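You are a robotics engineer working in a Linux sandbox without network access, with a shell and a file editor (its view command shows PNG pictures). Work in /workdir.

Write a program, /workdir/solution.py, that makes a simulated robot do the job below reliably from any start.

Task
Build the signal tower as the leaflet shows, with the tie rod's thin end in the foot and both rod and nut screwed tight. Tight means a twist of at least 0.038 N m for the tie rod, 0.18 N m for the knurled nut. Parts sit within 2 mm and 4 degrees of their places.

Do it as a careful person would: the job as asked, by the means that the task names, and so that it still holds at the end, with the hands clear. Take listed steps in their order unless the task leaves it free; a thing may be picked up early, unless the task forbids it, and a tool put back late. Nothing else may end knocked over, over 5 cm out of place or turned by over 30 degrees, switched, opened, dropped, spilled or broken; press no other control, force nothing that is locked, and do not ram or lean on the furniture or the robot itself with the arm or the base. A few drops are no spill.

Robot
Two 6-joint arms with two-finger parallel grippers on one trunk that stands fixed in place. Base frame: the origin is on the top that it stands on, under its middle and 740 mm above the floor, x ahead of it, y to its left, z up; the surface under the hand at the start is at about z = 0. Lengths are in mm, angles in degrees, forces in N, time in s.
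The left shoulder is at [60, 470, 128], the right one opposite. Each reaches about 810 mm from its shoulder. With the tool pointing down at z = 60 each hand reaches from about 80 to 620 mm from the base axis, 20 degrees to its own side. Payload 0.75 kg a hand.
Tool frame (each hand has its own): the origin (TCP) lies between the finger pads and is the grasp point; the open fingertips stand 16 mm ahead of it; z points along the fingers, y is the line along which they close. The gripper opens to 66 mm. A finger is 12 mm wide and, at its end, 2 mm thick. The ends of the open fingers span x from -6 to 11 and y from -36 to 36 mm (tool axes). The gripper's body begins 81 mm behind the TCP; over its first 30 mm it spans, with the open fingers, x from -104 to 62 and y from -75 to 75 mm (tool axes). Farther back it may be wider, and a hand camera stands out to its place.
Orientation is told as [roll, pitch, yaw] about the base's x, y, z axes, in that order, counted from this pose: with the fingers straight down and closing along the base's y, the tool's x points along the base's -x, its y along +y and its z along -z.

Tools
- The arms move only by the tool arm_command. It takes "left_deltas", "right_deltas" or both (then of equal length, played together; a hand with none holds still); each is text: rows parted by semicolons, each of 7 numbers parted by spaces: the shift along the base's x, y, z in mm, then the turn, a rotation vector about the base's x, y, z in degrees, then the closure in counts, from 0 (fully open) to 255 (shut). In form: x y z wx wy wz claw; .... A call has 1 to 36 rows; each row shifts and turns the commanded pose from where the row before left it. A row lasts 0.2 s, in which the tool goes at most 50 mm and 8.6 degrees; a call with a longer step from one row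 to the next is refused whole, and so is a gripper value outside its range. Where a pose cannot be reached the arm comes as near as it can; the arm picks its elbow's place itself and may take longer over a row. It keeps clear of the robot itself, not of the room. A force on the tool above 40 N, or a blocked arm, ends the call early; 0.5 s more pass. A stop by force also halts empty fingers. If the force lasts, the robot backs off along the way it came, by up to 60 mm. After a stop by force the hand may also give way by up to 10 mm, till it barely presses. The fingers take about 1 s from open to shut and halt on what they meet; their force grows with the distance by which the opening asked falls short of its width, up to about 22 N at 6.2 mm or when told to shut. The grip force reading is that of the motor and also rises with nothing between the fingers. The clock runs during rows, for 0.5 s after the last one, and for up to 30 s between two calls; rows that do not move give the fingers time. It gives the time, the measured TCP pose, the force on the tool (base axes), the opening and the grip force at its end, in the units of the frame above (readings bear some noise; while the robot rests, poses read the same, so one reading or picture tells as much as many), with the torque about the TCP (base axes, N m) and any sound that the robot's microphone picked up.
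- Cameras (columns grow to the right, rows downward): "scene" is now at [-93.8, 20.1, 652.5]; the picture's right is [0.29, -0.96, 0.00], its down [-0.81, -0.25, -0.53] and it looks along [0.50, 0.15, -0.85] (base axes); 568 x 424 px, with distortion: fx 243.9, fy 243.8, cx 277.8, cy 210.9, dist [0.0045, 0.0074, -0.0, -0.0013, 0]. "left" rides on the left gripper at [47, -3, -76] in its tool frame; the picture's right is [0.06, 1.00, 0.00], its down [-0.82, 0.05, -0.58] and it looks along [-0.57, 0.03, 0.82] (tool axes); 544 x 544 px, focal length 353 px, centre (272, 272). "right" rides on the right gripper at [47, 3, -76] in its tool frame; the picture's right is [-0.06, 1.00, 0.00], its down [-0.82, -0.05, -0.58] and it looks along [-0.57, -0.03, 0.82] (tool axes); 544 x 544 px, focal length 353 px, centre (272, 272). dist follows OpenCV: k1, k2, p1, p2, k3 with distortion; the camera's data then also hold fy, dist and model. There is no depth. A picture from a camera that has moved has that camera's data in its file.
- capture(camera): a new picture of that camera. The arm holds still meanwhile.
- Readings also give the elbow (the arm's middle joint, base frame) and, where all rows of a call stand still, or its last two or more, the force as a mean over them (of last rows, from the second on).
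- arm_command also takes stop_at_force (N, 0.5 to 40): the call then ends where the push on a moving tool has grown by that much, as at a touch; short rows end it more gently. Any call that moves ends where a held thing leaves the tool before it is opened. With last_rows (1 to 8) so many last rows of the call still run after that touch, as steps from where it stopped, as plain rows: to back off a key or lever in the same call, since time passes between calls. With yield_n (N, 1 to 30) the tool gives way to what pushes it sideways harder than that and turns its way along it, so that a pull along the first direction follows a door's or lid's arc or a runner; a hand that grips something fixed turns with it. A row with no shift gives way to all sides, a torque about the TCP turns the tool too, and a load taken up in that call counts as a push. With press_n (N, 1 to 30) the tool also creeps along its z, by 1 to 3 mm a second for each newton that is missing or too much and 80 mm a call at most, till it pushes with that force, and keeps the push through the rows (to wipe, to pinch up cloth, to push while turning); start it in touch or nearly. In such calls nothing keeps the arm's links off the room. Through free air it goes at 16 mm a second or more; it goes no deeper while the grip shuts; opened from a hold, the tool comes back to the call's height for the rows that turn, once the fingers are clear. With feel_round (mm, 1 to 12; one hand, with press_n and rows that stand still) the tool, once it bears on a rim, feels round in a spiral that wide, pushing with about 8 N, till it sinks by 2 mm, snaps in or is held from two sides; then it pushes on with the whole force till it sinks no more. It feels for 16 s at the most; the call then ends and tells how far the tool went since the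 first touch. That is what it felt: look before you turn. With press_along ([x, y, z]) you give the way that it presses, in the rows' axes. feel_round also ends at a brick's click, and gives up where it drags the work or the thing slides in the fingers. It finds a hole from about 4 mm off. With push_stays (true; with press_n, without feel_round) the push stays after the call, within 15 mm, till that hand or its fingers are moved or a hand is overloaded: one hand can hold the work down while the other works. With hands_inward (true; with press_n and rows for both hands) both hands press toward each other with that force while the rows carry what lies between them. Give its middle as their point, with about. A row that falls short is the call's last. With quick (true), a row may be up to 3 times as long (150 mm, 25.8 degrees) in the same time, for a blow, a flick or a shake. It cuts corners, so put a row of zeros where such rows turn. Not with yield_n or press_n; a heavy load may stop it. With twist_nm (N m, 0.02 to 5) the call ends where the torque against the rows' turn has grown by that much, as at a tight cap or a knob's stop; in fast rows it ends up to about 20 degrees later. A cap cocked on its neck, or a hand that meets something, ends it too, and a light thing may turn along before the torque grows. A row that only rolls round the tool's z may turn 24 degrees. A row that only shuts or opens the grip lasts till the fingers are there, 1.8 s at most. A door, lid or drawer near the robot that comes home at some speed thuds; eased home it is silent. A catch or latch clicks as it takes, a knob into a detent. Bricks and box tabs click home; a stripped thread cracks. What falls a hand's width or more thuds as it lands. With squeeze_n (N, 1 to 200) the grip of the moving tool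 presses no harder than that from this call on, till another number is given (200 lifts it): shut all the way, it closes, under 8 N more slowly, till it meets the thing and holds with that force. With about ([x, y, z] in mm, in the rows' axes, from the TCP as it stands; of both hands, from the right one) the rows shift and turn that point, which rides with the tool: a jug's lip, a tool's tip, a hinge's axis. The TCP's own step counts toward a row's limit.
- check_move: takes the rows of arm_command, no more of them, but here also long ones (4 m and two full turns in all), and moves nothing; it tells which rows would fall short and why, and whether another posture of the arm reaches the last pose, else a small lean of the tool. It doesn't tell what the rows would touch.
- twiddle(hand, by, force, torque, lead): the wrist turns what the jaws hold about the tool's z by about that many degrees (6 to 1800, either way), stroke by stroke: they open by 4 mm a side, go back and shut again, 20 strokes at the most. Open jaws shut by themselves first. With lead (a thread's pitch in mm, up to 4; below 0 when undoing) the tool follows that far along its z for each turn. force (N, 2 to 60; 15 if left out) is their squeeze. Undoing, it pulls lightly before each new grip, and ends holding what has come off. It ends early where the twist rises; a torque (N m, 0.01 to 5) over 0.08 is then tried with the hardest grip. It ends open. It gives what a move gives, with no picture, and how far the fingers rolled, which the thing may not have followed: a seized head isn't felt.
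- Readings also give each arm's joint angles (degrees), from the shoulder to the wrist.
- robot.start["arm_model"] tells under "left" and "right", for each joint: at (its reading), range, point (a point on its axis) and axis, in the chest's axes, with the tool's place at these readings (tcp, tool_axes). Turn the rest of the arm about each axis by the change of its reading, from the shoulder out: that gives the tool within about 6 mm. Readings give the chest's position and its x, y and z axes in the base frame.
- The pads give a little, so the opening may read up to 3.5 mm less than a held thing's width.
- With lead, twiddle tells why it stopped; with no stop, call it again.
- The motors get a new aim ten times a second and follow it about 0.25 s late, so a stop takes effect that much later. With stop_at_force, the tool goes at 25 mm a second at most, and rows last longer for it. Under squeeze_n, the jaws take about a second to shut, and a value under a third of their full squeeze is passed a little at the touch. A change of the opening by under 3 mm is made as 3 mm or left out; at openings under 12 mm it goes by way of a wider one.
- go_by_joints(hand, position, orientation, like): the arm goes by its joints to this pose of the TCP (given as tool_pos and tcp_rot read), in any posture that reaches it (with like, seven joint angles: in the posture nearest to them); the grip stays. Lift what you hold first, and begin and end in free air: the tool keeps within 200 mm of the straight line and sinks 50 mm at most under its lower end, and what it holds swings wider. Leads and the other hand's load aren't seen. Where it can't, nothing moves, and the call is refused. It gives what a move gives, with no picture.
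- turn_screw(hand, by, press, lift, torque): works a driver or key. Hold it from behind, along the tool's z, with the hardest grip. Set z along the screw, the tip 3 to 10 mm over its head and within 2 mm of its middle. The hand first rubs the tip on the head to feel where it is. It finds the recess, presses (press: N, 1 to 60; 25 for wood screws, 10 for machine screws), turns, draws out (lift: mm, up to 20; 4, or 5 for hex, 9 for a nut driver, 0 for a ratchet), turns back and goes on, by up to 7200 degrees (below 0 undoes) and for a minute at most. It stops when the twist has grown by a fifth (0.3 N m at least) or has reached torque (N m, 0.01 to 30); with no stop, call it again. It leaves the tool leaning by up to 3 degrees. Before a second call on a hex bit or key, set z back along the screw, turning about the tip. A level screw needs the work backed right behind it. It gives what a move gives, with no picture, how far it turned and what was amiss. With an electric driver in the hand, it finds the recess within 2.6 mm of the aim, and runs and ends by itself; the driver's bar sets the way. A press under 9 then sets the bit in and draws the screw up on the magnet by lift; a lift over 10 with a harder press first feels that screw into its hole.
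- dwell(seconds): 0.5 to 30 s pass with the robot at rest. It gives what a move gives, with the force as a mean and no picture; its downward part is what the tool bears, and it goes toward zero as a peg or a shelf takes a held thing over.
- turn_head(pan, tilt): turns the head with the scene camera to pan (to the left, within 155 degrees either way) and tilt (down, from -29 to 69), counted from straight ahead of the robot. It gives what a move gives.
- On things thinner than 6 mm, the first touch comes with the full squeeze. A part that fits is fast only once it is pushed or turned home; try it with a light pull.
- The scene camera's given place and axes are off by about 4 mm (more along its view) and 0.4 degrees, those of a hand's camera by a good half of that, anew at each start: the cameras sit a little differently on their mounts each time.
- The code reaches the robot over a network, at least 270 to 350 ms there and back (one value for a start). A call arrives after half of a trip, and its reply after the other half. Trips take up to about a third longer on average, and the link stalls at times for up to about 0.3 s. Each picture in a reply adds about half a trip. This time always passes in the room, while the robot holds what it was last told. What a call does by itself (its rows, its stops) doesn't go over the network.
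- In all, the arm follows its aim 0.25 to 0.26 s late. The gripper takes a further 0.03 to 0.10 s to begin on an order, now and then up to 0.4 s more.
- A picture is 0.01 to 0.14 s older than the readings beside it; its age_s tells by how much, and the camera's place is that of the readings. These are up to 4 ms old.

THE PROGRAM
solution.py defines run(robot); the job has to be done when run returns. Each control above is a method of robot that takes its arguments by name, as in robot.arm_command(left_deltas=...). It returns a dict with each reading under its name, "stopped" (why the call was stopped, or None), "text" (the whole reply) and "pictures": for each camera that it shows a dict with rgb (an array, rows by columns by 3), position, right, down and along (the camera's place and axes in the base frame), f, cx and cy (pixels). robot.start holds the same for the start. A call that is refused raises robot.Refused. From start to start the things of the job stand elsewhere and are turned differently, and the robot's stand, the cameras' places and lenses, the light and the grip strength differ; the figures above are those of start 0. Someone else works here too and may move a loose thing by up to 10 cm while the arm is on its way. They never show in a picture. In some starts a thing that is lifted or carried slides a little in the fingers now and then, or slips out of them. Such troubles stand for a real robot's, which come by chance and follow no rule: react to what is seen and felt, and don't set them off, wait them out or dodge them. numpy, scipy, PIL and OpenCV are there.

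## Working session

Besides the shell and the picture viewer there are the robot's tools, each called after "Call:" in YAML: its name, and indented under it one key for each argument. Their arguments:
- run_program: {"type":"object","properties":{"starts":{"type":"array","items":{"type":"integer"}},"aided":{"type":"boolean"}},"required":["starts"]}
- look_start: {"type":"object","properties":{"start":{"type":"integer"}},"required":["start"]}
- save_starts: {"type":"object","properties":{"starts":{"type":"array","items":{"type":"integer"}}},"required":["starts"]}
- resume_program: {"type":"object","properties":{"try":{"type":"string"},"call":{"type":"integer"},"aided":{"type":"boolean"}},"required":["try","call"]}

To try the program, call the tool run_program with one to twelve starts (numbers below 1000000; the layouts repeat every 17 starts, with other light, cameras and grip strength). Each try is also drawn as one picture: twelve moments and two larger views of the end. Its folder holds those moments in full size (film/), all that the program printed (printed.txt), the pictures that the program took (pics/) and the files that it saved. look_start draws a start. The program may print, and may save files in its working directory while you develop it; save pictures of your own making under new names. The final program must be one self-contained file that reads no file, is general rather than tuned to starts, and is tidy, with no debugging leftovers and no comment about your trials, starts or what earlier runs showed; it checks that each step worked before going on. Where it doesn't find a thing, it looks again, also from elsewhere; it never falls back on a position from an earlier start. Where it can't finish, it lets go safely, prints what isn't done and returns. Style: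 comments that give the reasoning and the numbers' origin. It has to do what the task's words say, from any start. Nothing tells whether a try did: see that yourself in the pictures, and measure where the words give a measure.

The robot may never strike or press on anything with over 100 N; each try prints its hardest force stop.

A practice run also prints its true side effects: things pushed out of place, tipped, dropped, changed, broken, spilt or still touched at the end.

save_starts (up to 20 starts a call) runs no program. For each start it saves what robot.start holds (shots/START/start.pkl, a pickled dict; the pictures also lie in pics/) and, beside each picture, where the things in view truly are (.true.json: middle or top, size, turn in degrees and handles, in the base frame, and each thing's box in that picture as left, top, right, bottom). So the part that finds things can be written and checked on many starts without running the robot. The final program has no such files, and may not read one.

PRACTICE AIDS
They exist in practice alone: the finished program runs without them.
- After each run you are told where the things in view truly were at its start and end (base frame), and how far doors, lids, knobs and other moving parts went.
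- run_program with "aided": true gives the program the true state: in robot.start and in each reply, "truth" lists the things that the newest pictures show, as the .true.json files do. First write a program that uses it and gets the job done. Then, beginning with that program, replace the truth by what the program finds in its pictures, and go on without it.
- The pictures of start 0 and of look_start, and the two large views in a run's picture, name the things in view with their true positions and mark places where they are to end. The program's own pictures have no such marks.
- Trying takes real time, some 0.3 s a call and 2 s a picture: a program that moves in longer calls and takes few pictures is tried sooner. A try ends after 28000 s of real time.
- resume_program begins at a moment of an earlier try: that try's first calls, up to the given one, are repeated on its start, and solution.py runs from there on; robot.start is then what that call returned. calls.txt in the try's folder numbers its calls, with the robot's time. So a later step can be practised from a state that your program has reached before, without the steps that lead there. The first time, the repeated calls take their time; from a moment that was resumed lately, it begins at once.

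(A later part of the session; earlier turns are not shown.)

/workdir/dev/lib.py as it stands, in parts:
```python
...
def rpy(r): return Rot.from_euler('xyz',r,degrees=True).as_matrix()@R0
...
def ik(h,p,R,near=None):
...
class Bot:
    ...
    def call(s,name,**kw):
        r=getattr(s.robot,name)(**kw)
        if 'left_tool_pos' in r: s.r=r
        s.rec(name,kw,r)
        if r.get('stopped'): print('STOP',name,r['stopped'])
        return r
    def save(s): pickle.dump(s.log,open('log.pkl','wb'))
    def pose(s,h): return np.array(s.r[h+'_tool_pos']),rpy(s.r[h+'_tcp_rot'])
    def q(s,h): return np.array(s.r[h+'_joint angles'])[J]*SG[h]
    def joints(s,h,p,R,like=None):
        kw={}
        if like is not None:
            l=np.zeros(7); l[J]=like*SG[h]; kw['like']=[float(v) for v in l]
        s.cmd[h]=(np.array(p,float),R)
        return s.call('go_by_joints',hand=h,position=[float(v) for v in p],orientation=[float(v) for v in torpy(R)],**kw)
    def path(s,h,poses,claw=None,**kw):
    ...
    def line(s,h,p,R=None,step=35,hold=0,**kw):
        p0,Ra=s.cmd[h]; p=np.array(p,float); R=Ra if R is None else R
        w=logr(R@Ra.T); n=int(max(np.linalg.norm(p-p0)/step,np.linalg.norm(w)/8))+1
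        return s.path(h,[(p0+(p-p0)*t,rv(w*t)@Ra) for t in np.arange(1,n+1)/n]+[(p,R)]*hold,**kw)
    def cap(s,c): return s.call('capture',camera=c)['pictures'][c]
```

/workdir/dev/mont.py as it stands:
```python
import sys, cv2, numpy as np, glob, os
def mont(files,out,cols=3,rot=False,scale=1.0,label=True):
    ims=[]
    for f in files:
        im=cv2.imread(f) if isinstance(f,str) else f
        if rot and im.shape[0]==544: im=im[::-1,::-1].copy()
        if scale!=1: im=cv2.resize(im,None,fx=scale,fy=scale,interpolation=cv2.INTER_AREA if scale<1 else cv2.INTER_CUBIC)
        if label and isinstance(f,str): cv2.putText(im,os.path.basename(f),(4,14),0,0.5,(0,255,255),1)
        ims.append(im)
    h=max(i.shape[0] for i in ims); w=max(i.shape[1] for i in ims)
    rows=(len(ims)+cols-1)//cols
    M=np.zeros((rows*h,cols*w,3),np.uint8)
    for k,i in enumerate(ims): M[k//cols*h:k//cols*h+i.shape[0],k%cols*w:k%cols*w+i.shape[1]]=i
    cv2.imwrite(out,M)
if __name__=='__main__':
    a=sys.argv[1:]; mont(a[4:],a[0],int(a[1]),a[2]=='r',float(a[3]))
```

Call:
run_program:
  starts: [1]
  aided: true

```text
start 1: the program ran to its end; ended at 88 s after 67 calls; force stops 0; side effects: none; picture: runs/003_start1/film.png
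truly, at the start (base frame, mm): buzzer middle [105.0, -297.0, 26.0], turned 37.0 degrees; white lamp tier middle [338.0, 148.0, 26.0], turned 173.0 degrees; blue lamp tier middle [194.0, -135.0, 26.0], turned -170.0 degrees; green lamp tier middle [99.0, 318.0, 26.0], turned 65.0 degrees; orange lamp tier middle [207.0, 284.0, 26.0], turned 143.0 degrees; red lamp tier middle [72.0, 212.0, 26.0], turned 149.0 degrees; tower cover middle [53.0, -123.0, 14.0], turned -169.0 degrees; tie rod middle [316.0, -158.0, 25.0], turned 0.0 degrees; knurled nut middle [188.0, -252.0, 17.0], turned 0.0 degrees; signal tower leaflet middle [481.0, 26.0, 133.0], turned -90.0 degrees; tower kit board middle [210.0, 20.0, 13.0], turned -90.0 degrees; tower foot middle [165.0, 20.0, 36.0], turned -90.0 degrees
truly, at the end (base frame, mm): buzzer middle [105.0, -297.0, 26.0], turned 37.0 degrees; white lamp tier middle [338.0, 148.0, 26.0], turned 173.0 degrees; blue lamp tier middle [194.0, -135.0, 26.0], turned -170.0 degrees; green lamp tier middle [99.0, 318.0, 26.0], turned 65.0 degrees; orange lamp tier middle [207.0, 284.0, 26.0], turned 143.0 degrees; red lamp tier middle [72.0, 212.0, 26.0], turned 149.0 degrees; tower cover middle [53.0, -123.0, 14.0], turned -169.0 degrees; tie rod middle [316.0, -158.0, 25.0], turned 0.0 degrees; knurled nut middle [188.0, -252.0, 17.0], turned 0.0 degrees; tower foot middle [165.0, 20.0, 36.0], turned -90.0 degrees; tower kit board middle [210.0, 20.0, 13.0], turned -90.0 degrees; signal tower leaflet middle [481.0, 26.0, 133.0], turned -90.0 degrees
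] q-qc [ 0.12  1.26  0.13  0.1  -0.09  0.02] dp [  2.3   -2.38 -10.67] F [1.1, -3.6, 1.3] [-0.06, 0.01, 0.0]
j4 0.3 t 71.9 q [-72.6  27.1  47.6   0.1 110.  -72.7] q-qc [ 0.12  1.26  0.43  0.1  -0.29  0.02] dp [  2.22  -2.18 -11.83] F [1.6, -6.2, 3.2] [-0.02, 0.03, -0.02]
j4 -0.6 t 73.0 q [-72.6  27.   47.6  -0.  109.8 -72.7] q-qc [ 0.12  1.16  0.43 -0.    0.11  0.02] dp [  1.49  -0.68 -11.72] F [1.9, -3.8, 2.5] [0.05, -0.02, 0.0]
j4 -0.6 t 74.0 q [-72.6  27.   47.6   0.1 109.3 -72.7] q-qc [0.12 1.16 0.43 0.1  0.21 0.02] dp [  1.77  -0.29 -11.93] F [0.0, -1.0, -0.5] [0.01, 0.05, -0.07]
j4 -0.6 t 75.4 q [-72.6  27.   47.4  -0.  109.1 -72.7] q-qc [0.12 1.16 0.23 0.   0.61 0.02] dp [  1.25   0.51 -10.87] F [-0.1, 3.1, -2.1] [0.01, 0.0, -0.07]
j4 -0.6 t 76.5 q [-72.6  27.   46.9  -0.  108.8 -72.7] q-qc [ 0.12  1.16 -0.27 -0.    0.91  0.02] dp [ 1.53  0.4  -8.13] F [-1.5, 7.3, -3.3] [-0.04, -0.05, -0.03]
j4 -0.6 t 77.6 q [-72.6  27.   46.8   0.1 107.8 -72.7] q-qc [ 0.12  1.16 -0.37  0.1   0.51  0.02] dp [ 1.71 -1.   -8.4 ] F [0.8, -0.3, 0.5] [0.04, 0.03, -0.04]
j4 -0.3 t 78.7 q [-72.6  27.   46.9   0.1 107.4 -72.7] q-qc [ 0.12  1.16 -0.27  0.1   0.41  0.02] dp [ 2.  -1.4 -8.4] F [1.3, -4.9, 2.5] [0.07, 0.01, -0.04]
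j5 3 t 79.8 q [-72.6  27.   46.9   0.2 107.4 -70.2] q-qc [ 0.12  1.16 -0.27  0.2   0.41 -0.48] dp [ 2.2 -1.3 -8.7] F [0.0, -2.4, 1.7] [-0.05, 0.04, 0.05]
j5 0.3 t 81.0 q [-72.6  27.   47.6   0.2 106.7 -69.7] q-qc [ 0.12  1.16  0.43  0.2  -0.29 -0.28] dp [  2.4  -2.2 -12.4] F [2.2, -6.9, 3.1] [0.05, 0.02, 0.05]
j5 -0.6 t 82.1 q [-72.6  27.   47.7   0.2 106.7 -69.7] q-qc [ 0.12  1.16  0.53  0.2  -0.29  0.32] dp [  2.3  -2.1 -12.6] F [2.3, -6.5, 2.5] [-0.02, 0.0, -0.03]
j5 -0.6 t 83.2 q [-72.6  27.   47.7   0.2 106.7 -70.1] q-qc [ 0.12  1.16  0.53  0.2  -0.29  0.52] dp [  2.2  -2.  -12.6] F [2.6, -6.3, 3.9] [0.04, 0.0, -0.07]
j5 -0.6 t 84.3 q [-72.6  27.   47.8   0.2 106.7 -71.1] q-qc [ 0.12  1.16  0.63  0.2  -0.29  0.12] dp [  2.1  -2.  -12.6] F [2.0, -6.3, 2.6] [0.02, -0.02, -0.04]
j5 -0.6 t 85.4 q [-72.6  27.   47.8   0.2 106.7 -71.5] q-qc [ 0.12  1.16  0.63  0.2  -0.29  0.32] dp [  2.   -1.9 -12.6] F [1.5, -6.7, 2.8] [0.02, 0.01, -0.06]
j5 -0.6 t 86.5 q [-72.6  27.   47.8   0.2 106.7 -71.8] q-qc [ 0.12  1.16  0.63  0.2  -0.29  0.62] dp [  1.7  -1.4 -12.3] F [0.0, -1.2, 0.6] [-0.07, -0.02, -0.09]
j5 -0.3 t 87.7 q [-72.7  26.9  47.8   0.2 107.  -72.3] q-qc [0.02 1.06 0.63 0.2  0.01 0.42] dp [  1.6  -0.5 -12.2] F [-1.3, 0.8, -1.2] [-0.01, -0.08, -0.09]
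```

```bash
cd /workdir; grep -E "q-qc|gap|gripper_force" runs/003_start1/printed.txt | cut -c1-200; P=runs/003_start1/pics; ls $P/*.png; python3 dev/mont.py pics/a.png 4 n 0.85 $(ls $P/*.png | grep -v 000_)
```

```text
left_finger_gap: 66.0
left_gripper_force: 0.1
right_finger_gap: 66.0
right_gripper_force: 0.1
 t 3.1 q [ -70.9   14.8   77.3   -0.1   89.  -160.5] q-qc [ 0.25  0.2   1.22 -0.1  -0.31  0.65] dp [ 0.9  3.4 -8. ] F [-2.0, 4.3, -1.3] [0.03, 0.06, -0.06]
 t 5.5 q [ 34.5 -35.3 132.8  57.4  56.7 -76.9] q-qc [-0.23  0.56  0.02 -1.06  0.07  0.77] dp [ 2.6 -1.5 -5.3] F [2.7, 1.1, 1.3] [-0.08, 0.02, -0.01]
 t 10.0 q [-70.9  15.2  76.9  -0.   89.2 -71.8] q-qc [ 0.25  0.6   0.82 -0.   -0.11 -0.65] dp [ 1.2  2.3 -8.5] F [0.2, 1.5, 0.0] [0.06, -0.01, 0.09]
 t 14.6 q [-70.9  15.2  76.7   0.1  89.4  18.2] q-qc [ 0.25  0.6   0.62  0.1   0.09 -0.65] dp [ 1.1  2.2 -8. ] F [-1.7, 2.5, -1.1] [-0.04, 0.0, 0.07]
left_finger_gap: 0.0
left_gripper_force: 18.3
right_finger_gap: 66.0
right_gripper_force: 0.0
left_finger_gap: 33.0
left_gripper_force: 0.1
right_finger_gap: 66.0
right_gripper_force: 0.1
 t 29.2 q [-72.2  25.8  49.   -0.1 106.7 -72.1] q-qc [ 0.52 -0.04  1.83 -0.1  -0.29  0.62] dp [ 2.7  3.9 -8.4] F [-2.4, 7.1, -3.9] [-0.02, 0.06, -0.07]
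dwell t 33.1 q [-72.3  26.1  48.2  -0.1 107.1 -72.1] q-qc [ 0.42  0.26  1.03 -0.1   0.11  0.62] dp [ 2.5  3.  -7.2] F [-2.2, 6.3, -3.3] [-0.05, 0.03, -0.06]
j0 3 t 34.2 q [-69.4  26.   48.1  -0.1 107.2 -72.1] q-qc [ 0.32  0.16  0.93 -0.1   0.21  0.62] dp [ 1.24  2.76 -6.2 ] F [-2.0, 7.9, -4.0] [-0.04, 0.02, 0.0]
j0 0.3 t 35.4 q [-69.4  26.4  47.6  -0.1 107.5 -72.1] q-qc [ 0.02  0.56  0.43 -0.1   0.51  0.62] dp [-0.67  1.3  -6.7 ] F [-3.0, 7.2, -4.3] [-0.07, -0.04, -0.1]
j0 -0.6 t 36.5 q [-69.4  26.4  47.5  -0.1 107.1 -72.2] q-qc [ 0.62  0.56  0.33 -0.1   0.11  0.52] dp [ 4.46  1.51 -6.6 ] F [0.9, -2.9, 2.2] [0.07, 0.01, -0.05]
j0 -0.6 t 37.6 q [-70.1  26.5  47.5  -0.2 107.2 -72.4] q-qc [ 0.52  0.66  0.33 -0.2   0.21  0.32] dp [ 3.9   1.27 -6.8 ] F [-1.2, 2.9, -2.0] [-0.04, 0.0, -0.02]
j0 -0.6 t 38.8 q [-70.7  26.5  47.5  -0.2 107.2 -72.5] q-qc [ 0.52  0.66  0.33 -0.2   0.21  0.22] dp [ 3.17  1.08 -6.9 ] F [-1.5, 1.3, -0.6] [-0.04, 0.03, -0.05]
j0 -0.6 t 39.9 q [-71.5  26.5  47.4  -0.2 107.3 -72.6] q-qc [ 0.32  0.66  0.23 -0.2   0.31  0.12] dp [ 1.55  0.54 -6.8 ] F [-0.6, 3.9, -1.5] [-0.05, 0.03, -0.07]
j0 -0.6 t 41.0 q [-72.   26.5  47.4  -0.1 107.3 -72.6] q-qc [ 0.42  0.66  0.23 -0.1   0.31  0.12] dp [ 2.55  0.56 -6.6 ] F [0.8, -1.9, 1.4] [0.02, 0.06, -0.1]
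j0 -0.3 t 42.1 q [-72.3  26.6  47.4  -0.1 107.  -72.6] q-qc [ 0.42  0.76  0.23 -0.1   0.01  0.12] dp [ 3.4  0.2 -7.1] F [0.9, -2.6, 1.3] [0.01, 0.07, 0.0]
j1 3 t 43.3 q [-72.3  29.5  47.4   0.1 107.2 -72.6] q-qc [0.42 0.66 0.23 0.1  0.21 0.12] dp [ 3.34  1.08 -6.85] F [-2.4, 6.4, -3.0] [-0.02, 0.05, 0.05]
j1 0.3 t 44.3 q [-72.4  29.6  47.8   0.1 106.7 -72.6] q-qc [ 0.32  0.46  0.63  0.1  -0.29  0.12] dp [ 3.07  0.61 -6.95] F [-0.2, -0.8, 1.2] [-0.04, 0.0, 0.0]
j1 -0.6 t 45.5 q [-72.4  29.6  47.8   0.1 107.  -72.6] q-qc [0.32 1.06 0.63 0.1  0.01 0.12] dp [  3.01   0.54 -12.05] F [-0.8, 1.8, -0.2] [-0.04, -0.01, 0.04]
j1 -0.6 t 46.6 q [-72.4  29.6  47.8  -0.  107.3 -72.6] q-qc [0.32 1.66 0.63 0.   0.31 0.12] dp [  2.66   0.22 -16.74] F [-0.3, 3.8, -3.1] [-0.05, -0.08, 0.03]
j1 -0.6 t 47.7 q [-72.4  28.9  47.8  -0.  106.8 -72.6] q-qc [ 0.32  1.56  0.63  0.   -0.19  0.12] dp [  3.12  -1.36 -16.52] F [2.5, -6.2, 1.9] [-0.03, -0.02, 0.07]
j1 -0.6 t 48.8 q [-72.4  28.4  47.8  -0.  106.9 -72.7] q-qc [ 0.32  1.66  0.63 -0.   -0.09  0.02] dp [  3.    -1.38 -16.88] F [2.9, -6.8, 2.9] [0.09, 0.04, -0.1]
j1 -0.6 t 49.9 q [-72.4  27.6  48.   -0.  106.7 -72.7] q-qc [ 0.32  1.46  0.83  0.   -0.29  0.02] dp [  2.9   -1.65 -16.53] F [2.4, -8.7, 3.9] [0.0, 0.05, 0.01]
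j1 -0.3 t 51.2 q [-72.5  27.5  48.   -0.  106.9 -72.7] q-qc [ 0.22  1.66  0.83 -0.   -0.09  0.02] dp [  2.7  -1.3 -18.2] F [3.1, -6.4, 2.2] [0.05, 0.0, 0.02]
j2 3 t 52.2 q [-72.5  27.2  50.6  -0.  106.7 -72.7] q-qc [ 0.22  1.36  0.43 -0.   -0.29  0.02] dp [  3.06  -1.67 -13.34] F [2.8, -7.1, 3.5] [-0.06, 0.02, -0.05]
j2 0.3 t 53.5 q [-72.5  27.2  51.2   0.1 106.5 -72.6] q-qc [ 0.22  1.36  0.73  0.1  -0.49  0.12] dp [  2.96  -1.51 -14.57] F [2.7, -8.0, 3.1] [0.03, 0.01, 0.04]
j2 -0.6 t 54.6 q [-72.5  27.2  51.   -0.  107.  -72.6] q-qc [ 0.22  1.36  1.13 -0.    0.01  0.12] dp [  2.06   0.66 -16.01] F [-0.5, 2.6, -3.2] [0.0, -0.03, -0.06]
j2 -0.6 t 55.7 q [-72.5  27.1  49.9  -0.  107.4 -72.6] q-qc [0.22 1.26 0.63 0.   0.41 0.12] dp [  1.78   0.9  -13.66] F [-1.9, 3.4, -3.5] [-0.04, 0.0, -0.01]
j2 -0.6 t 56.9 q [-72.5  27.1  49.8  -0.  107.1 -72.6] q-qc [0.22 1.26 1.13 0.   0.11 0.12] dp [  1.7    0.51 -16.43] F [-0.8, 3.5, -3.8] [-0.02, 0.04, -0.07]
j2 -0.6 t 58.0 q [-72.5  27.1  48.6  -0.  107.4 -72.6] q-qc [ 0.22  1.26  0.53 -0.    0.41  0.12] dp [  1.93   0.49 -13.41] F [-1.6, 5.4, -2.7] [-0.04, 0.0, -0.04]
j2 -0.6 t 59.1 q [-72.5  27.1  48.1  -0.  107.4 -72.6] q-qc [0.22 1.26 0.63 0.   0.41 0.12] dp [  1.87   0.44 -13.7 ] F [-0.8, 4.5, -3.6] [-0.03, 0.02, -0.06]
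j2 -0.3 t 60.2 q [-72.5  27.1  47.8  -0.  106.9 -72.6] q-qc [ 0.22  1.26  0.63 -0.   -0.09  0.12] dp [  2.3  -1.3 -13.7] F [1.0, -3.9, 2.0] [0.02, 0.02, -0.04]
j3 3 t 61.6 q [-72.5  27.1  47.8   2.8 107.  -72.6] q-qc [ 0.22  1.26  0.63 -0.2   0.01  0.12] dp [  1.18  -1.14 -13.55] F [0.4, -1.4, 1.0] [-0.07, 0.02, -0.03]
j3 0.3 t 62.9 q [-72.5  27.1  47.8   2.9 107.2 -72.6] q-qc [ 0.22  1.26  0.63 -0.4   0.21  0.12] dp [  0.73  -0.45 -13.4 ] F [-0.8, 2.6, -1.5] [-0.08, 0.0, -0.01]
j3 -0.6 t 64.0 q [-72.5  27.1  47.7   2.9 107.3 -72.6] q-qc [0.22 1.26 0.53 0.2  0.31 0.12] dp [  2.33   0.37 -13.1 ] F [-0.2, 1.6, -1.4] [0.05, -0.07, -0.04]
j3 -0.6 t 65.1 q [-72.5  27.1  47.7   2.3 107.3 -72.6] q-qc [0.22 1.26 0.53 0.2  0.31 0.12] dp [  2.13   0.38 -13.12] F [-0.6, 3.7, -1.7] [0.02, -0.03, 0.03]
j3 -0.6 t 66.2 q [-72.5  27.1  47.3   1.6 107.6 -72.6] q-qc [0.22 1.26 0.13 0.1  0.61 0.12] dp [  1.73   0.3  -10.76] F [-2.5, 6.7, -3.9] [-0.07, -0.05, 0.05]
j3 -0.6 t 67.3 q [-72.5  27.1  47.2   1.  107.5 -72.6] q-qc [0.22 1.26 0.03 0.1  0.51 0.12] dp [  2.14  -0.3  -10.62] F [-0.5, 1.8, -1.5] [0.04, -0.04, 0.01]
j3 -0.6 t 68.5 q [-72.5  27.1  47.2   0.4 107.1 -72.6] q-qc [0.22 1.26 0.03 0.1  0.11 0.12] dp [  2.44  -1.6  -10.7 ] F [2.3, -5.8, 3.0] [0.09, -0.02, 0.03]
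j3 -0.3 t 69.6 q [-72.6  27.1  47.3   0.4 107.1 -72.6] q-qc [0.12 1.26 0.13 0.4  0.11 0.12] dp [  3.3  -1.4 -10.8] F [1.7, -5.4, 2.7] [0.04, -0.02, 0.03]
j4 3 t 70.7 q [-72.6  27.1  47.3   0.1 109.9 -72.7] q-qc [ 0.12  1.26  0.13  0.1  -0.09  0.02] dp [  2.3   -2.38 -10.67] F [1.1, -3.6, 1.3] [-0.06, 0.01, 0.0]
j4 0.3 t 71.9 q [-72.6  27.1  47.6   0.1 110.  -72.7] q-qc [ 0.12  1.26  0.43  0.1  -0.29  0.02] dp [  2.22  -2.18 -11.83] F [1.6, -6.2, 3.2] [-0.02, 0.03, -0.02]
j4 -0.6 t 73.0 q [-72.6  27.   47.6  -0.  109.8 -72.7] q-qc [ 0.12  1.16  0.43 -0.    0.11  0.02] dp [  1.49  -0.68 -11.72] F [1.9, -3.8, 2.5] [0.05, -0.02, 0.0]
j4 -0.6 t 74.0 q [-72.6  27.   47.6   0.1 109.3 -72.7] q-qc [0.12 1.16 0.43 0.1  0.21 0.02] dp [  1.77  -0.29 -11.93] F [0.0, -1.0, -0.5] [0.01, 0.05, -0.07]
j4 -0.6 t 75.4 q [-72.6  27.   47.4  -0.  109.1 -72.7] q-qc [0.12 1.16 0.23 0.   0.61 0.02] dp [  1.25   0.51 -10.87] F [-0.1, 3.1, -2.1] [0.01, 0.0, -0.07]
j4 -0.6 t 76.5 q [-72.6  27.   46.9  -0.  108.8 -72.7] q-qc [ 0.12  1.16 -0.27 -0.    0.91  0.02] dp [ 1.53  0.4  -8.13] F [-1.5, 7.3, -3.3] [-0.04, -0.05, -0.03]
j4 -0.6 t 77.6 q [-72.6  27.   46.8   0.1 107.8 -72.7] q-qc [ 0.12  1.16 -0.37  0.1   0.51  0.02] dp [ 1.71 -1.   -8.4 ] F [0.8, -0.3, 0.5] [0.04, 0.03, -0.04]
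j4 -0.3 t 78.7 q [-72.6  27.   46.9   0.1 107.4 -72.7] q-qc [ 0.12  1.16 -0.27  0.1   0.41  0.02] dp [ 2.  -1.4 -8.4] F [1.3, -4.9, 2.5] [0.07, 0.01, -0.04]
j5 3 t 79.8 q [-72.6  27.   46.9   0.2 107.4 -70.2] q-qc [ 0.12  1.16 -0.27  0.2   0.41 -0.48] dp [ 2.2 -1.3 -8.7] F [0.0, -2.4, 1.7] [-0.05, 0.04, 0.05]
j5 0.3 t 81.0 q [-72.6  27.   47.6   0.2 106.7 -69.7] q-qc [ 0.12  1.16  0.43  0.2  -0.29 -0.28] dp [  2.4  -2.2 -12.4] F [2.2, -6.9, 3.1] [0.05, 0.02, 0.05]
j5 -0.6 t 82.1 q [-72.6  27.   47.7   0.2 106.7 -69.7] q-qc [ 0.12  1.16  0.53  0.2  -0.29  0.32] dp [  2.3  -2.1 -12.6] F [2.3, -6.5, 2.5] [-0.02, 0.0, -0.03]
j5 -0.6 t 83.2 q [-72.6  27.   47.7   0.2 106.7 -70.1] q-qc [ 0.12  1.16  0.53  0.2  -0.29  0.52] dp [  2.2  -2.  -12.6] F [2.6, -6.3, 3.9] [0.04, 0.0, -0.07]
j5 -0.6 t 84.3 q [-72.6  27.   47.8   0.2 106.7 -71.1] q-qc [ 0.12  1.16  0.63  0.2  -0.29  0.12] dp [  2.1  -2.  -12.6] F [2.0, -6.3, 2.6] [0.02, -0.02, -0.04]
j5 -0.6 t 85.4 q [-72.6  27.   47.8   0.2 106.7 -71.5] q-qc [ 0.12  1.16  0.63  0.2  -0.29  0.32] dp [  2.   -1.9 -12.6] F [1.5, -6.7, 2.8] [0.02, 0.01, -0.06]
j5 -0.6 t 86.5 q [-72.6  27.   47.8   0.2 106.7 -71.8] q-qc [ 0.12  1.16  0.63  0.2  -0.29  0.62] dp [  1.7  -1.4 -12.3] F [0.0, -1.2, 0.6] [-0.07, -0.02, -0.09]
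j5 -0.3 t 87.7 q [-72.7  26.9  47.8   0.2 107.  -72.3] q-qc [0.02 1.06 0.63 0.2  0.01 0.42] dp [  1.6  -0.5 -12.2] F [-1.3, 0.8, -1.2] [-0.01, -0.08, -0.09]
runs/003_start1/pics/000_left.png
runs/003_start1/pics/000_right.png
runs/003_start1/pics/000_scene.png
runs/003_start1/pics/004_right.png
runs/003_start1/pics/005_scene.png
runs/003_start1/pics/007_right.png
runs/003_start1/pics/008_scene.png
runs/003_start1/pics/010_right.png
runs/003_start1/pics/011_scene.png
runs/003_start1/pics/013_right.png
runs/003_start1/pics/014_left.png
runs/003_start1/pics/017_left.png
```

View /workdir/pics/a.png

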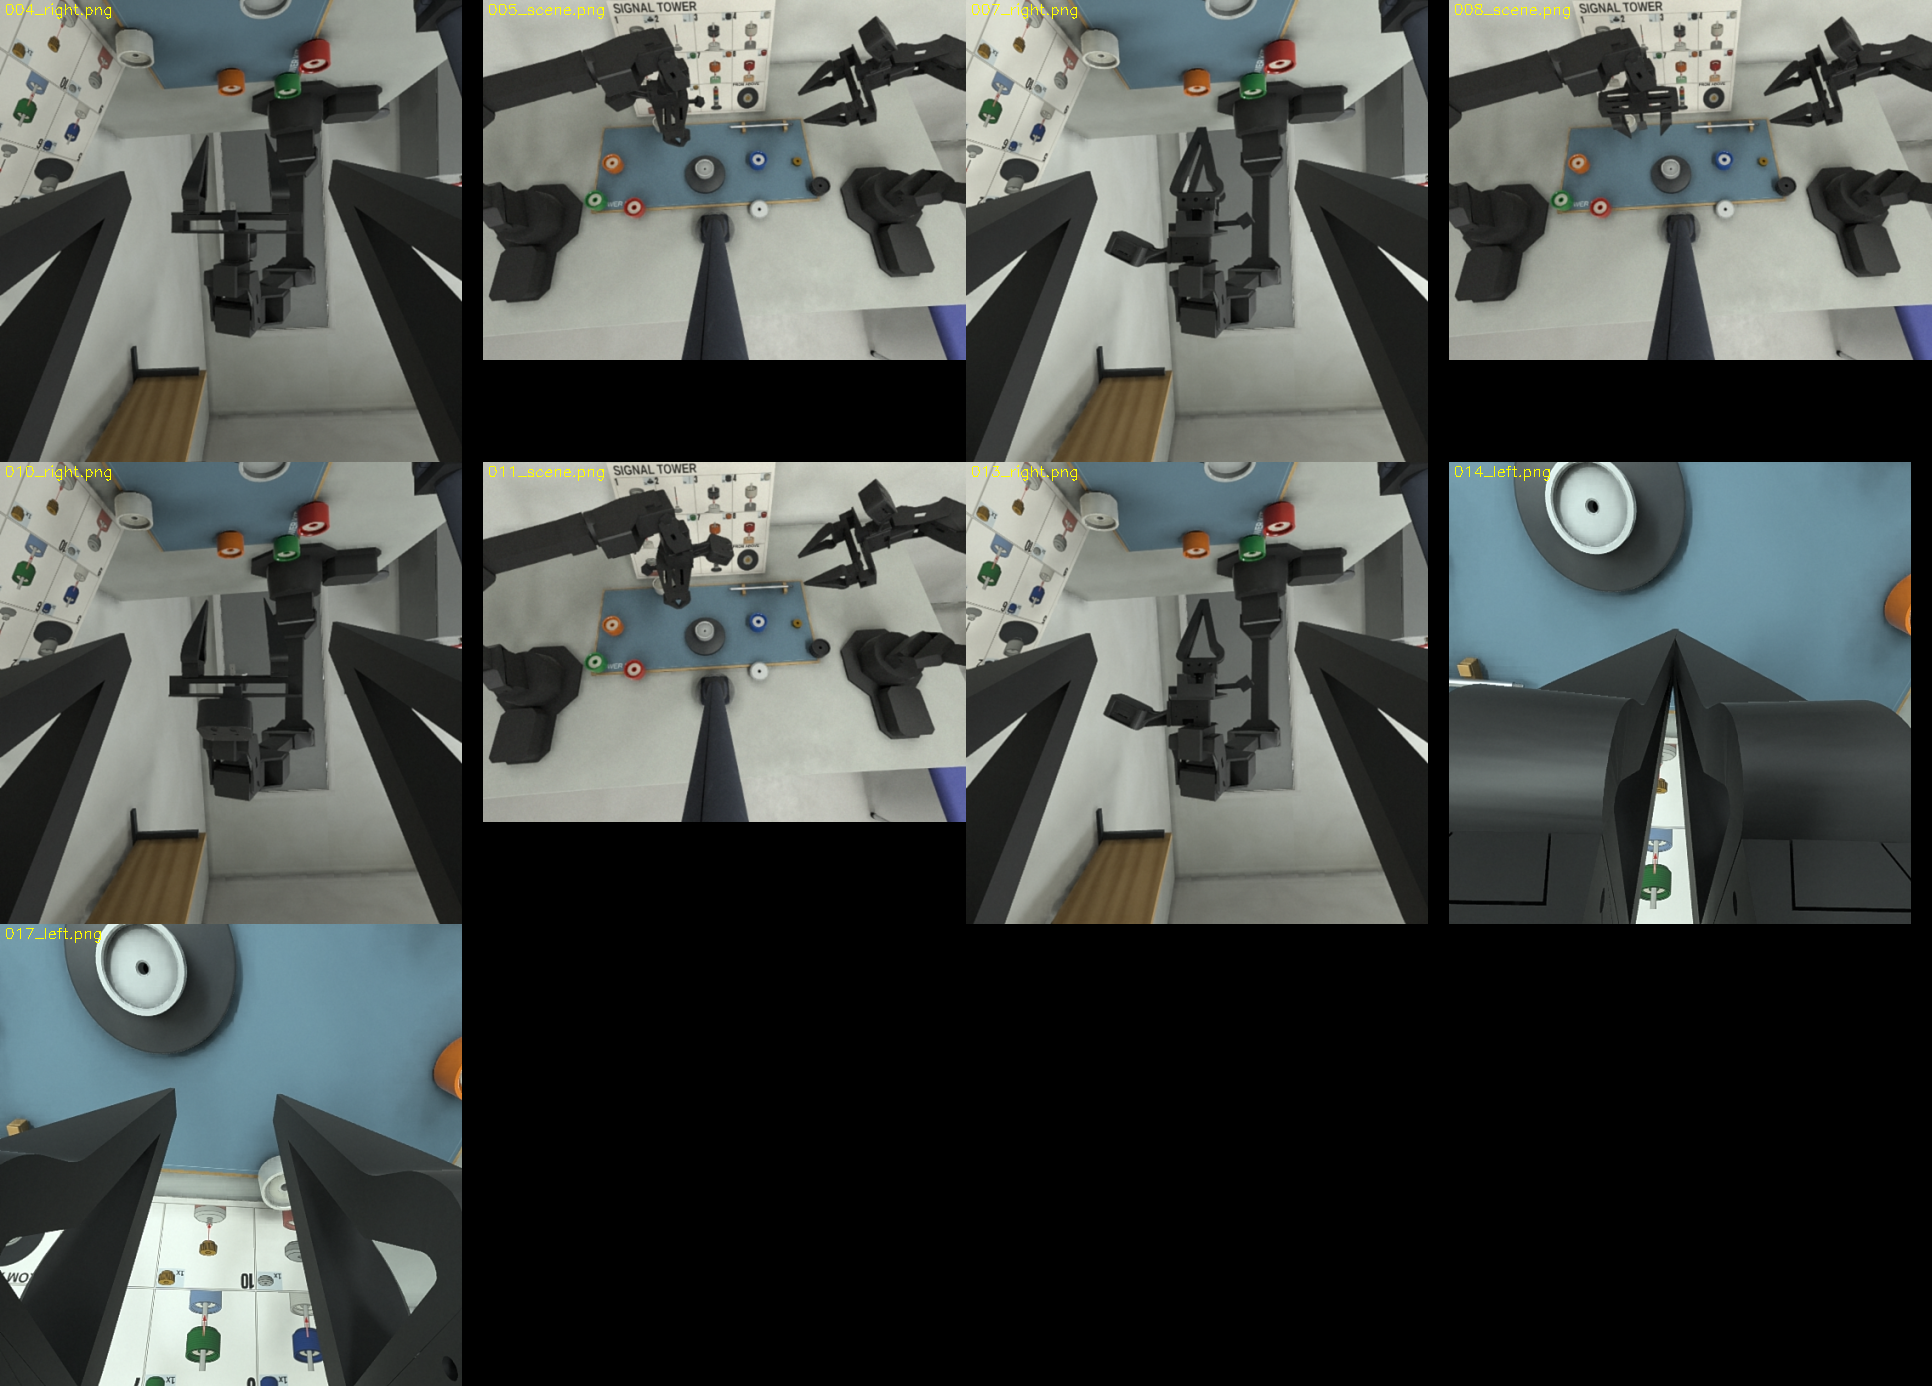

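```bash
cd /workdir; cat > dev/t1.py <<'EOF'
import sys; sys.path.insert(0,'/workdir/dev')
from lib import *
import cv2
L=pickle.load(open('runs/003_start1/log.pkl','rb'))
caps=[(i,e) for i,e in enumerate(L) if e[0]=='capture']
outs=[]
for k in (2,0):
    i,e=caps[k]; pic=e[2]['pictures']['right']
    r=[x for x in L[:i] if 'left_tool_pos' in x[2]][-1][2]
    p=np.array(r['left_tool_pos']); R=rpy(r['left_tcp_rot'])
    C=np.array([pic['right'],pic['down'],pic['along']])
    a,bb=np.meshgrid(np.arange(-150,150,1/3),np.arange(-260,60,1/3))
    X=np.stack([a,0*a,bb],-1) if k==2 else np.stack([0*a,a,bb],-1)
    c=((X@R.T+p)-pic['position'])@C.T
    u=(c[...,0]/c[...,2]*pic['f']+pic['cx']-.5).astype('f4'); v=(c[...,1]/c[...,2]*pic['f']+pic['cy']-.5).astype('f4')
    im=cv2.remap(pic['rgb'][...,::-1].copy(),u,v,cv2.INTER_CUBIC); im=(255*(im/255.)**0.55).astype('u1')
    for t in range(-140,150,20): cv2.line(im,((t+150)*3,0),((t+150)*3,960),(0,200,255),1); cv2.putText(im,str(t),((t+150)*3+2,12),0,.4,(0,0,255))
    for t in range(-260,60,20): cv2.line(im,(0,(t+260)*3),(900,(t+260)*3),(0,200,255),1); cv2.putText(im,str(t),(2,(t+260)*3-2),0,.4,(0,0,255))
    outs.append(im)
cv2.imwrite('pics/a.png',np.hstack(outs))
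EOF
python3 dev/t1.py
cat > solution.py <<'EOF'
import sys; sys.path.insert(0,'/workdir/dev')
from lib import *
np.set_printoptions(precision=2,suppress=True,linewidth=160)
def run(robot):
    b=Bot(robot)
    try: body(b)
    finally: b.save()
def body(b):
    def show(h,t=''):
        qc=ik(h,*b.cmd[h],b.q(h))
        qm=ik(h,*b.pose(h),b.q(h))
        print(t,'t',b.r['time_s'],'q-qc',qm-qc,'dp',b.pose(h)[0]-b.cmd[h][0],'F',b.r[h+'_wrist_force'])
    h='left'
    b.joints('left',[200,60,200],rpy([0,0,0])); show('left')
    for i in range(8): b.call('dwell',seconds=0.5); show(h,'dwell')
    for i in range(4): b.call('dwell',seconds=3); show(h,'dwell')
    for i in range(12): b.line(h,*b.cmd[h]); show(h,'zero')
    for i in range(4): b.line(h,*b.cmd[h],hold=10); show(h,'zero10')
    for i in range(6): b.line('right',*b.cmd['right']); show(h,'other')
    for i in range(12): b.line(h,b.cmd[h][0]+[0.5,0,0]); show(h,'x.5')
    for i in range(12): b.line(h,b.cmd[h][0]+[0,0,-1]); show(h,'z-1')
    for i in range(12): b.line(h,b.cmd[h][0]+[0,1,0]); show(h,'y1')
EOF
```

```text
(no output)
```

Call:
run_program:
  starts: [1]
  aided: true

```text
start 1: the program ran to its end; ended at 102 s after 71 calls; force stops 0; side effects: none; picture: runs/004_start1/film.png
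truly, at the start (base frame, mm): buzzer middle [105.0, -297.0, 26.0], turned 37.0 degrees; white lamp tier middle [338.0, 148.0, 26.0], turned 173.0 degrees; blue lamp tier middle [194.0, -135.0, 26.0], turned -170.0 degrees; green lamp tier middle [99.0, 318.0, 26.0], turned 65.0 degrees; orange lamp tier middle [207.0, 284.0, 26.0], turned 143.0 degrees; red lamp tier middle [72.0, 212.0, 26.0], turned 149.0 degrees; tower cover middle [53.0, -123.0, 14.0], turned -169.0 degrees; tie rod middle [316.0, -158.0, 25.0], turned 0.0 degrees; knurled nut middle [188.0, -252.0, 17.0], turned 0.0 degrees; signal tower leaflet middle [481.0, 26.0, 133.0], turned -90.0 degrees; tower kit board middle [210.0, 20.0, 13.0], turned -90.0 degrees; tower foot middle [165.0, 20.0, 36.0], turned -90.0 degrees
truly, at the end (base frame, mm): buzzer middle [105.0, -297.0, 26.0], turned 37.0 degrees; white lamp tier middle [338.0, 148.0, 26.0], turned 173.0 degrees; blue lamp tier middle [194.0, -135.0, 26.0], turned -170.0 degrees; green lamp tier middle [99.0, 318.0, 26.0], turned 65.0 degrees; orange lamp tier middle [207.0, 284.0, 26.0], turned 143.0 degrees; red lamp tier middle [72.0, 212.0, 26.0], turned 149.0 degrees; tower cover middle [53.0, -123.0, 14.0], turned -169.0 degrees; tie rod middle [316.0, -158.0, 25.0], turned 0.0 degrees; knurled nut middle [188.0, -252.0, 17.0], turned 0.0 degrees; tower foot middle [165.0, 20.0, 36.0], turned -90.0 degrees; tower kit board middle [210.0, 20.0, 13.0], turned -90.0 degrees; signal tower leaflet middle [481.0, 26.0, 133.0], turned -90.0 degrees
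 -0.3  -0.09 -0.25] dp [-3.8  1.7 -7.9] F [-2.2, 2.2, -1.3]
x.5 t 74.0 q-qc [-0.2   0.43  0.9  -0.26  0.04 -0.08] dp [-3.2  1.9 -7.9] F [-1.9, 5.3, -3.0]
x.5 t 75.2 q-qc [-0.22  0.36  0.98 -0.29 -0.07 -0.11] dp [-3.5  1.8 -7.8] F [-1.6, 5.3, -2.1]
z-1 t 76.4 q-qc [-0.24  0.35  0.77 -0.23  0.02 -0.13] dp [-3.3  1.4 -6.7] F [-1.5, 3.1, -0.6]
z-1 t 77.5 q-qc [-0.23  0.36  0.58 -0.23  0.21 -0.12] dp [-3.2  1.4 -5.7] F [-1.7, 3.2, -0.8]
z-1 t 78.6 q-qc [-0.19  0.38  0.39 -0.3   0.18 -0.08] dp [-2.9  0.7 -4.9] F [-1.1, 0.8, 0.6]
z-1 t 79.7 q-qc [-0.21  0.4   0.19 -0.24  0.24 -0.1 ] dp [-2.6  0.2 -4. ] F [-1.0, 0.4, 1.6]
z-1 t 80.9 q-qc [-0.19  0.47  0.06 -0.12  0.04 -0.09] dp [-1.7 -0.8 -3.9] F [0.1, 0.9, 2.1]
z-1 t 82.1 q-qc [-0.16  0.46  0.1  -0.08  0.11 -0.06] dp [-1.5 -0.3 -4. ] F [0.4, -0.3, 1.3]
z-1 t 83.2 q-qc [-0.19  0.55  0.03 -0.05  0.18 -0.09] dp [-1.6 -0.4 -4.3] F [0.5, -1.4, 3.0]
z-1 t 84.3 q-qc [-0.16  0.45  0.07 -0.05  0.24 -0.06] dp [-1.5  0.1 -3.8] F [1.4, -1.4, 1.8]
z-1 t 85.4 q-qc [-0.14  0.5  -0.15 -0.05  0.41 -0.04] dp [-1.3 -0.1 -3. ] F [-0.6, -0.2, 1.7]
z-1 t 86.5 q-qc [-0.13  0.5  -0.13 -0.08  0.3  -0.02] dp [-1.2 -0.4 -3.1] F [-1.3, -1.6, 1.9]
z-1 t 87.6 q-qc [-0.12  0.52 -0.29 -0.08  0.44 -0.02] dp [-1.1 -0.5 -2.4] F [-0.1, -0.2, 1.5]
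z-1 t 88.8 q-qc [-0.15  0.53 -0.22 -0.08  0.35 -0.04] dp [-1.3 -0.6 -2.9] F [0.8, -1.2, 2.0]
y1 t 89.9 q-qc [-0.19  0.71 -0.24 -0.05  0.29 -0.08] dp [-1.3 -1.1 -4.1] F [-0.1, -1.7, 2.3]
y1 t 91.0 q-qc [-0.22  0.95 -0.27 -0.08  0.3  -0.11] dp [-1.5 -1.5 -5.8] F [1.0, -3.0, 1.8]
y1 t 92.1 q-qc [-0.27  1.09 -0.13 -0.07  0.34 -0.16] dp [-2.  -1.1 -7.5] F [0.8, -3.7, 1.1]
y1 t 93.2 q-qc [-0.33  1.26 -0.07 -0.04  0.21 -0.22] dp [-2.2 -1.6 -9.1] F [1.3, -4.1, 2.3]
y1 t 94.3 q-qc [-0.35  1.51 -0.12 -0.06  0.23 -0.24] dp [ -2.3  -2.  -10.7] F [1.7, -5.2, 1.9]
y1 t 95.5 q-qc [-0.37  1.52  0.12 -0.09  0.2  -0.35] dp [ -2.8  -1.3 -12. ] F [2.0, -5.7, 1.2]
y1 t 96.6 q-qc [-0.44  1.62 -0.1   0.    0.28 -0.43] dp [ -2.8  -2.  -11.6] F [1.4, -6.7, 0.8]
y1 t 97.7 q-qc [-0.44  1.56  0.01 -0.09  0.27 -0.32] dp [ -3.2  -1.7 -11.7] F [2.3, -6.1, 1.9]
y1 t 98.8 q-qc [-0.42  1.73 -0.15 -0.09  0.26 -0.31] dp [ -2.8  -2.4 -12.1] F [2.5, -6.2, 1.1]
y1 t 99.9 q-qc [-0.49  1.66 -0.11 -0.09  0.28 -0.38] dp [ -3.4  -2.3 -11.8] F [1.7, -6.5, -0.1]
y1 t 101.1 q-qc [-0.32  1.74  0.02 -0.08  0.08 -0.21] dp [ -2.1  -2.1 -13. ] F [1.6, -5.6, 1.0]
y1 t 102.1 q-qc [-0.37  1.9  -0.22 -0.08  0.15 -0.25] dp [ -2.1  -3.  -13. ] F [1.4, -6.0, 0.6]
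```

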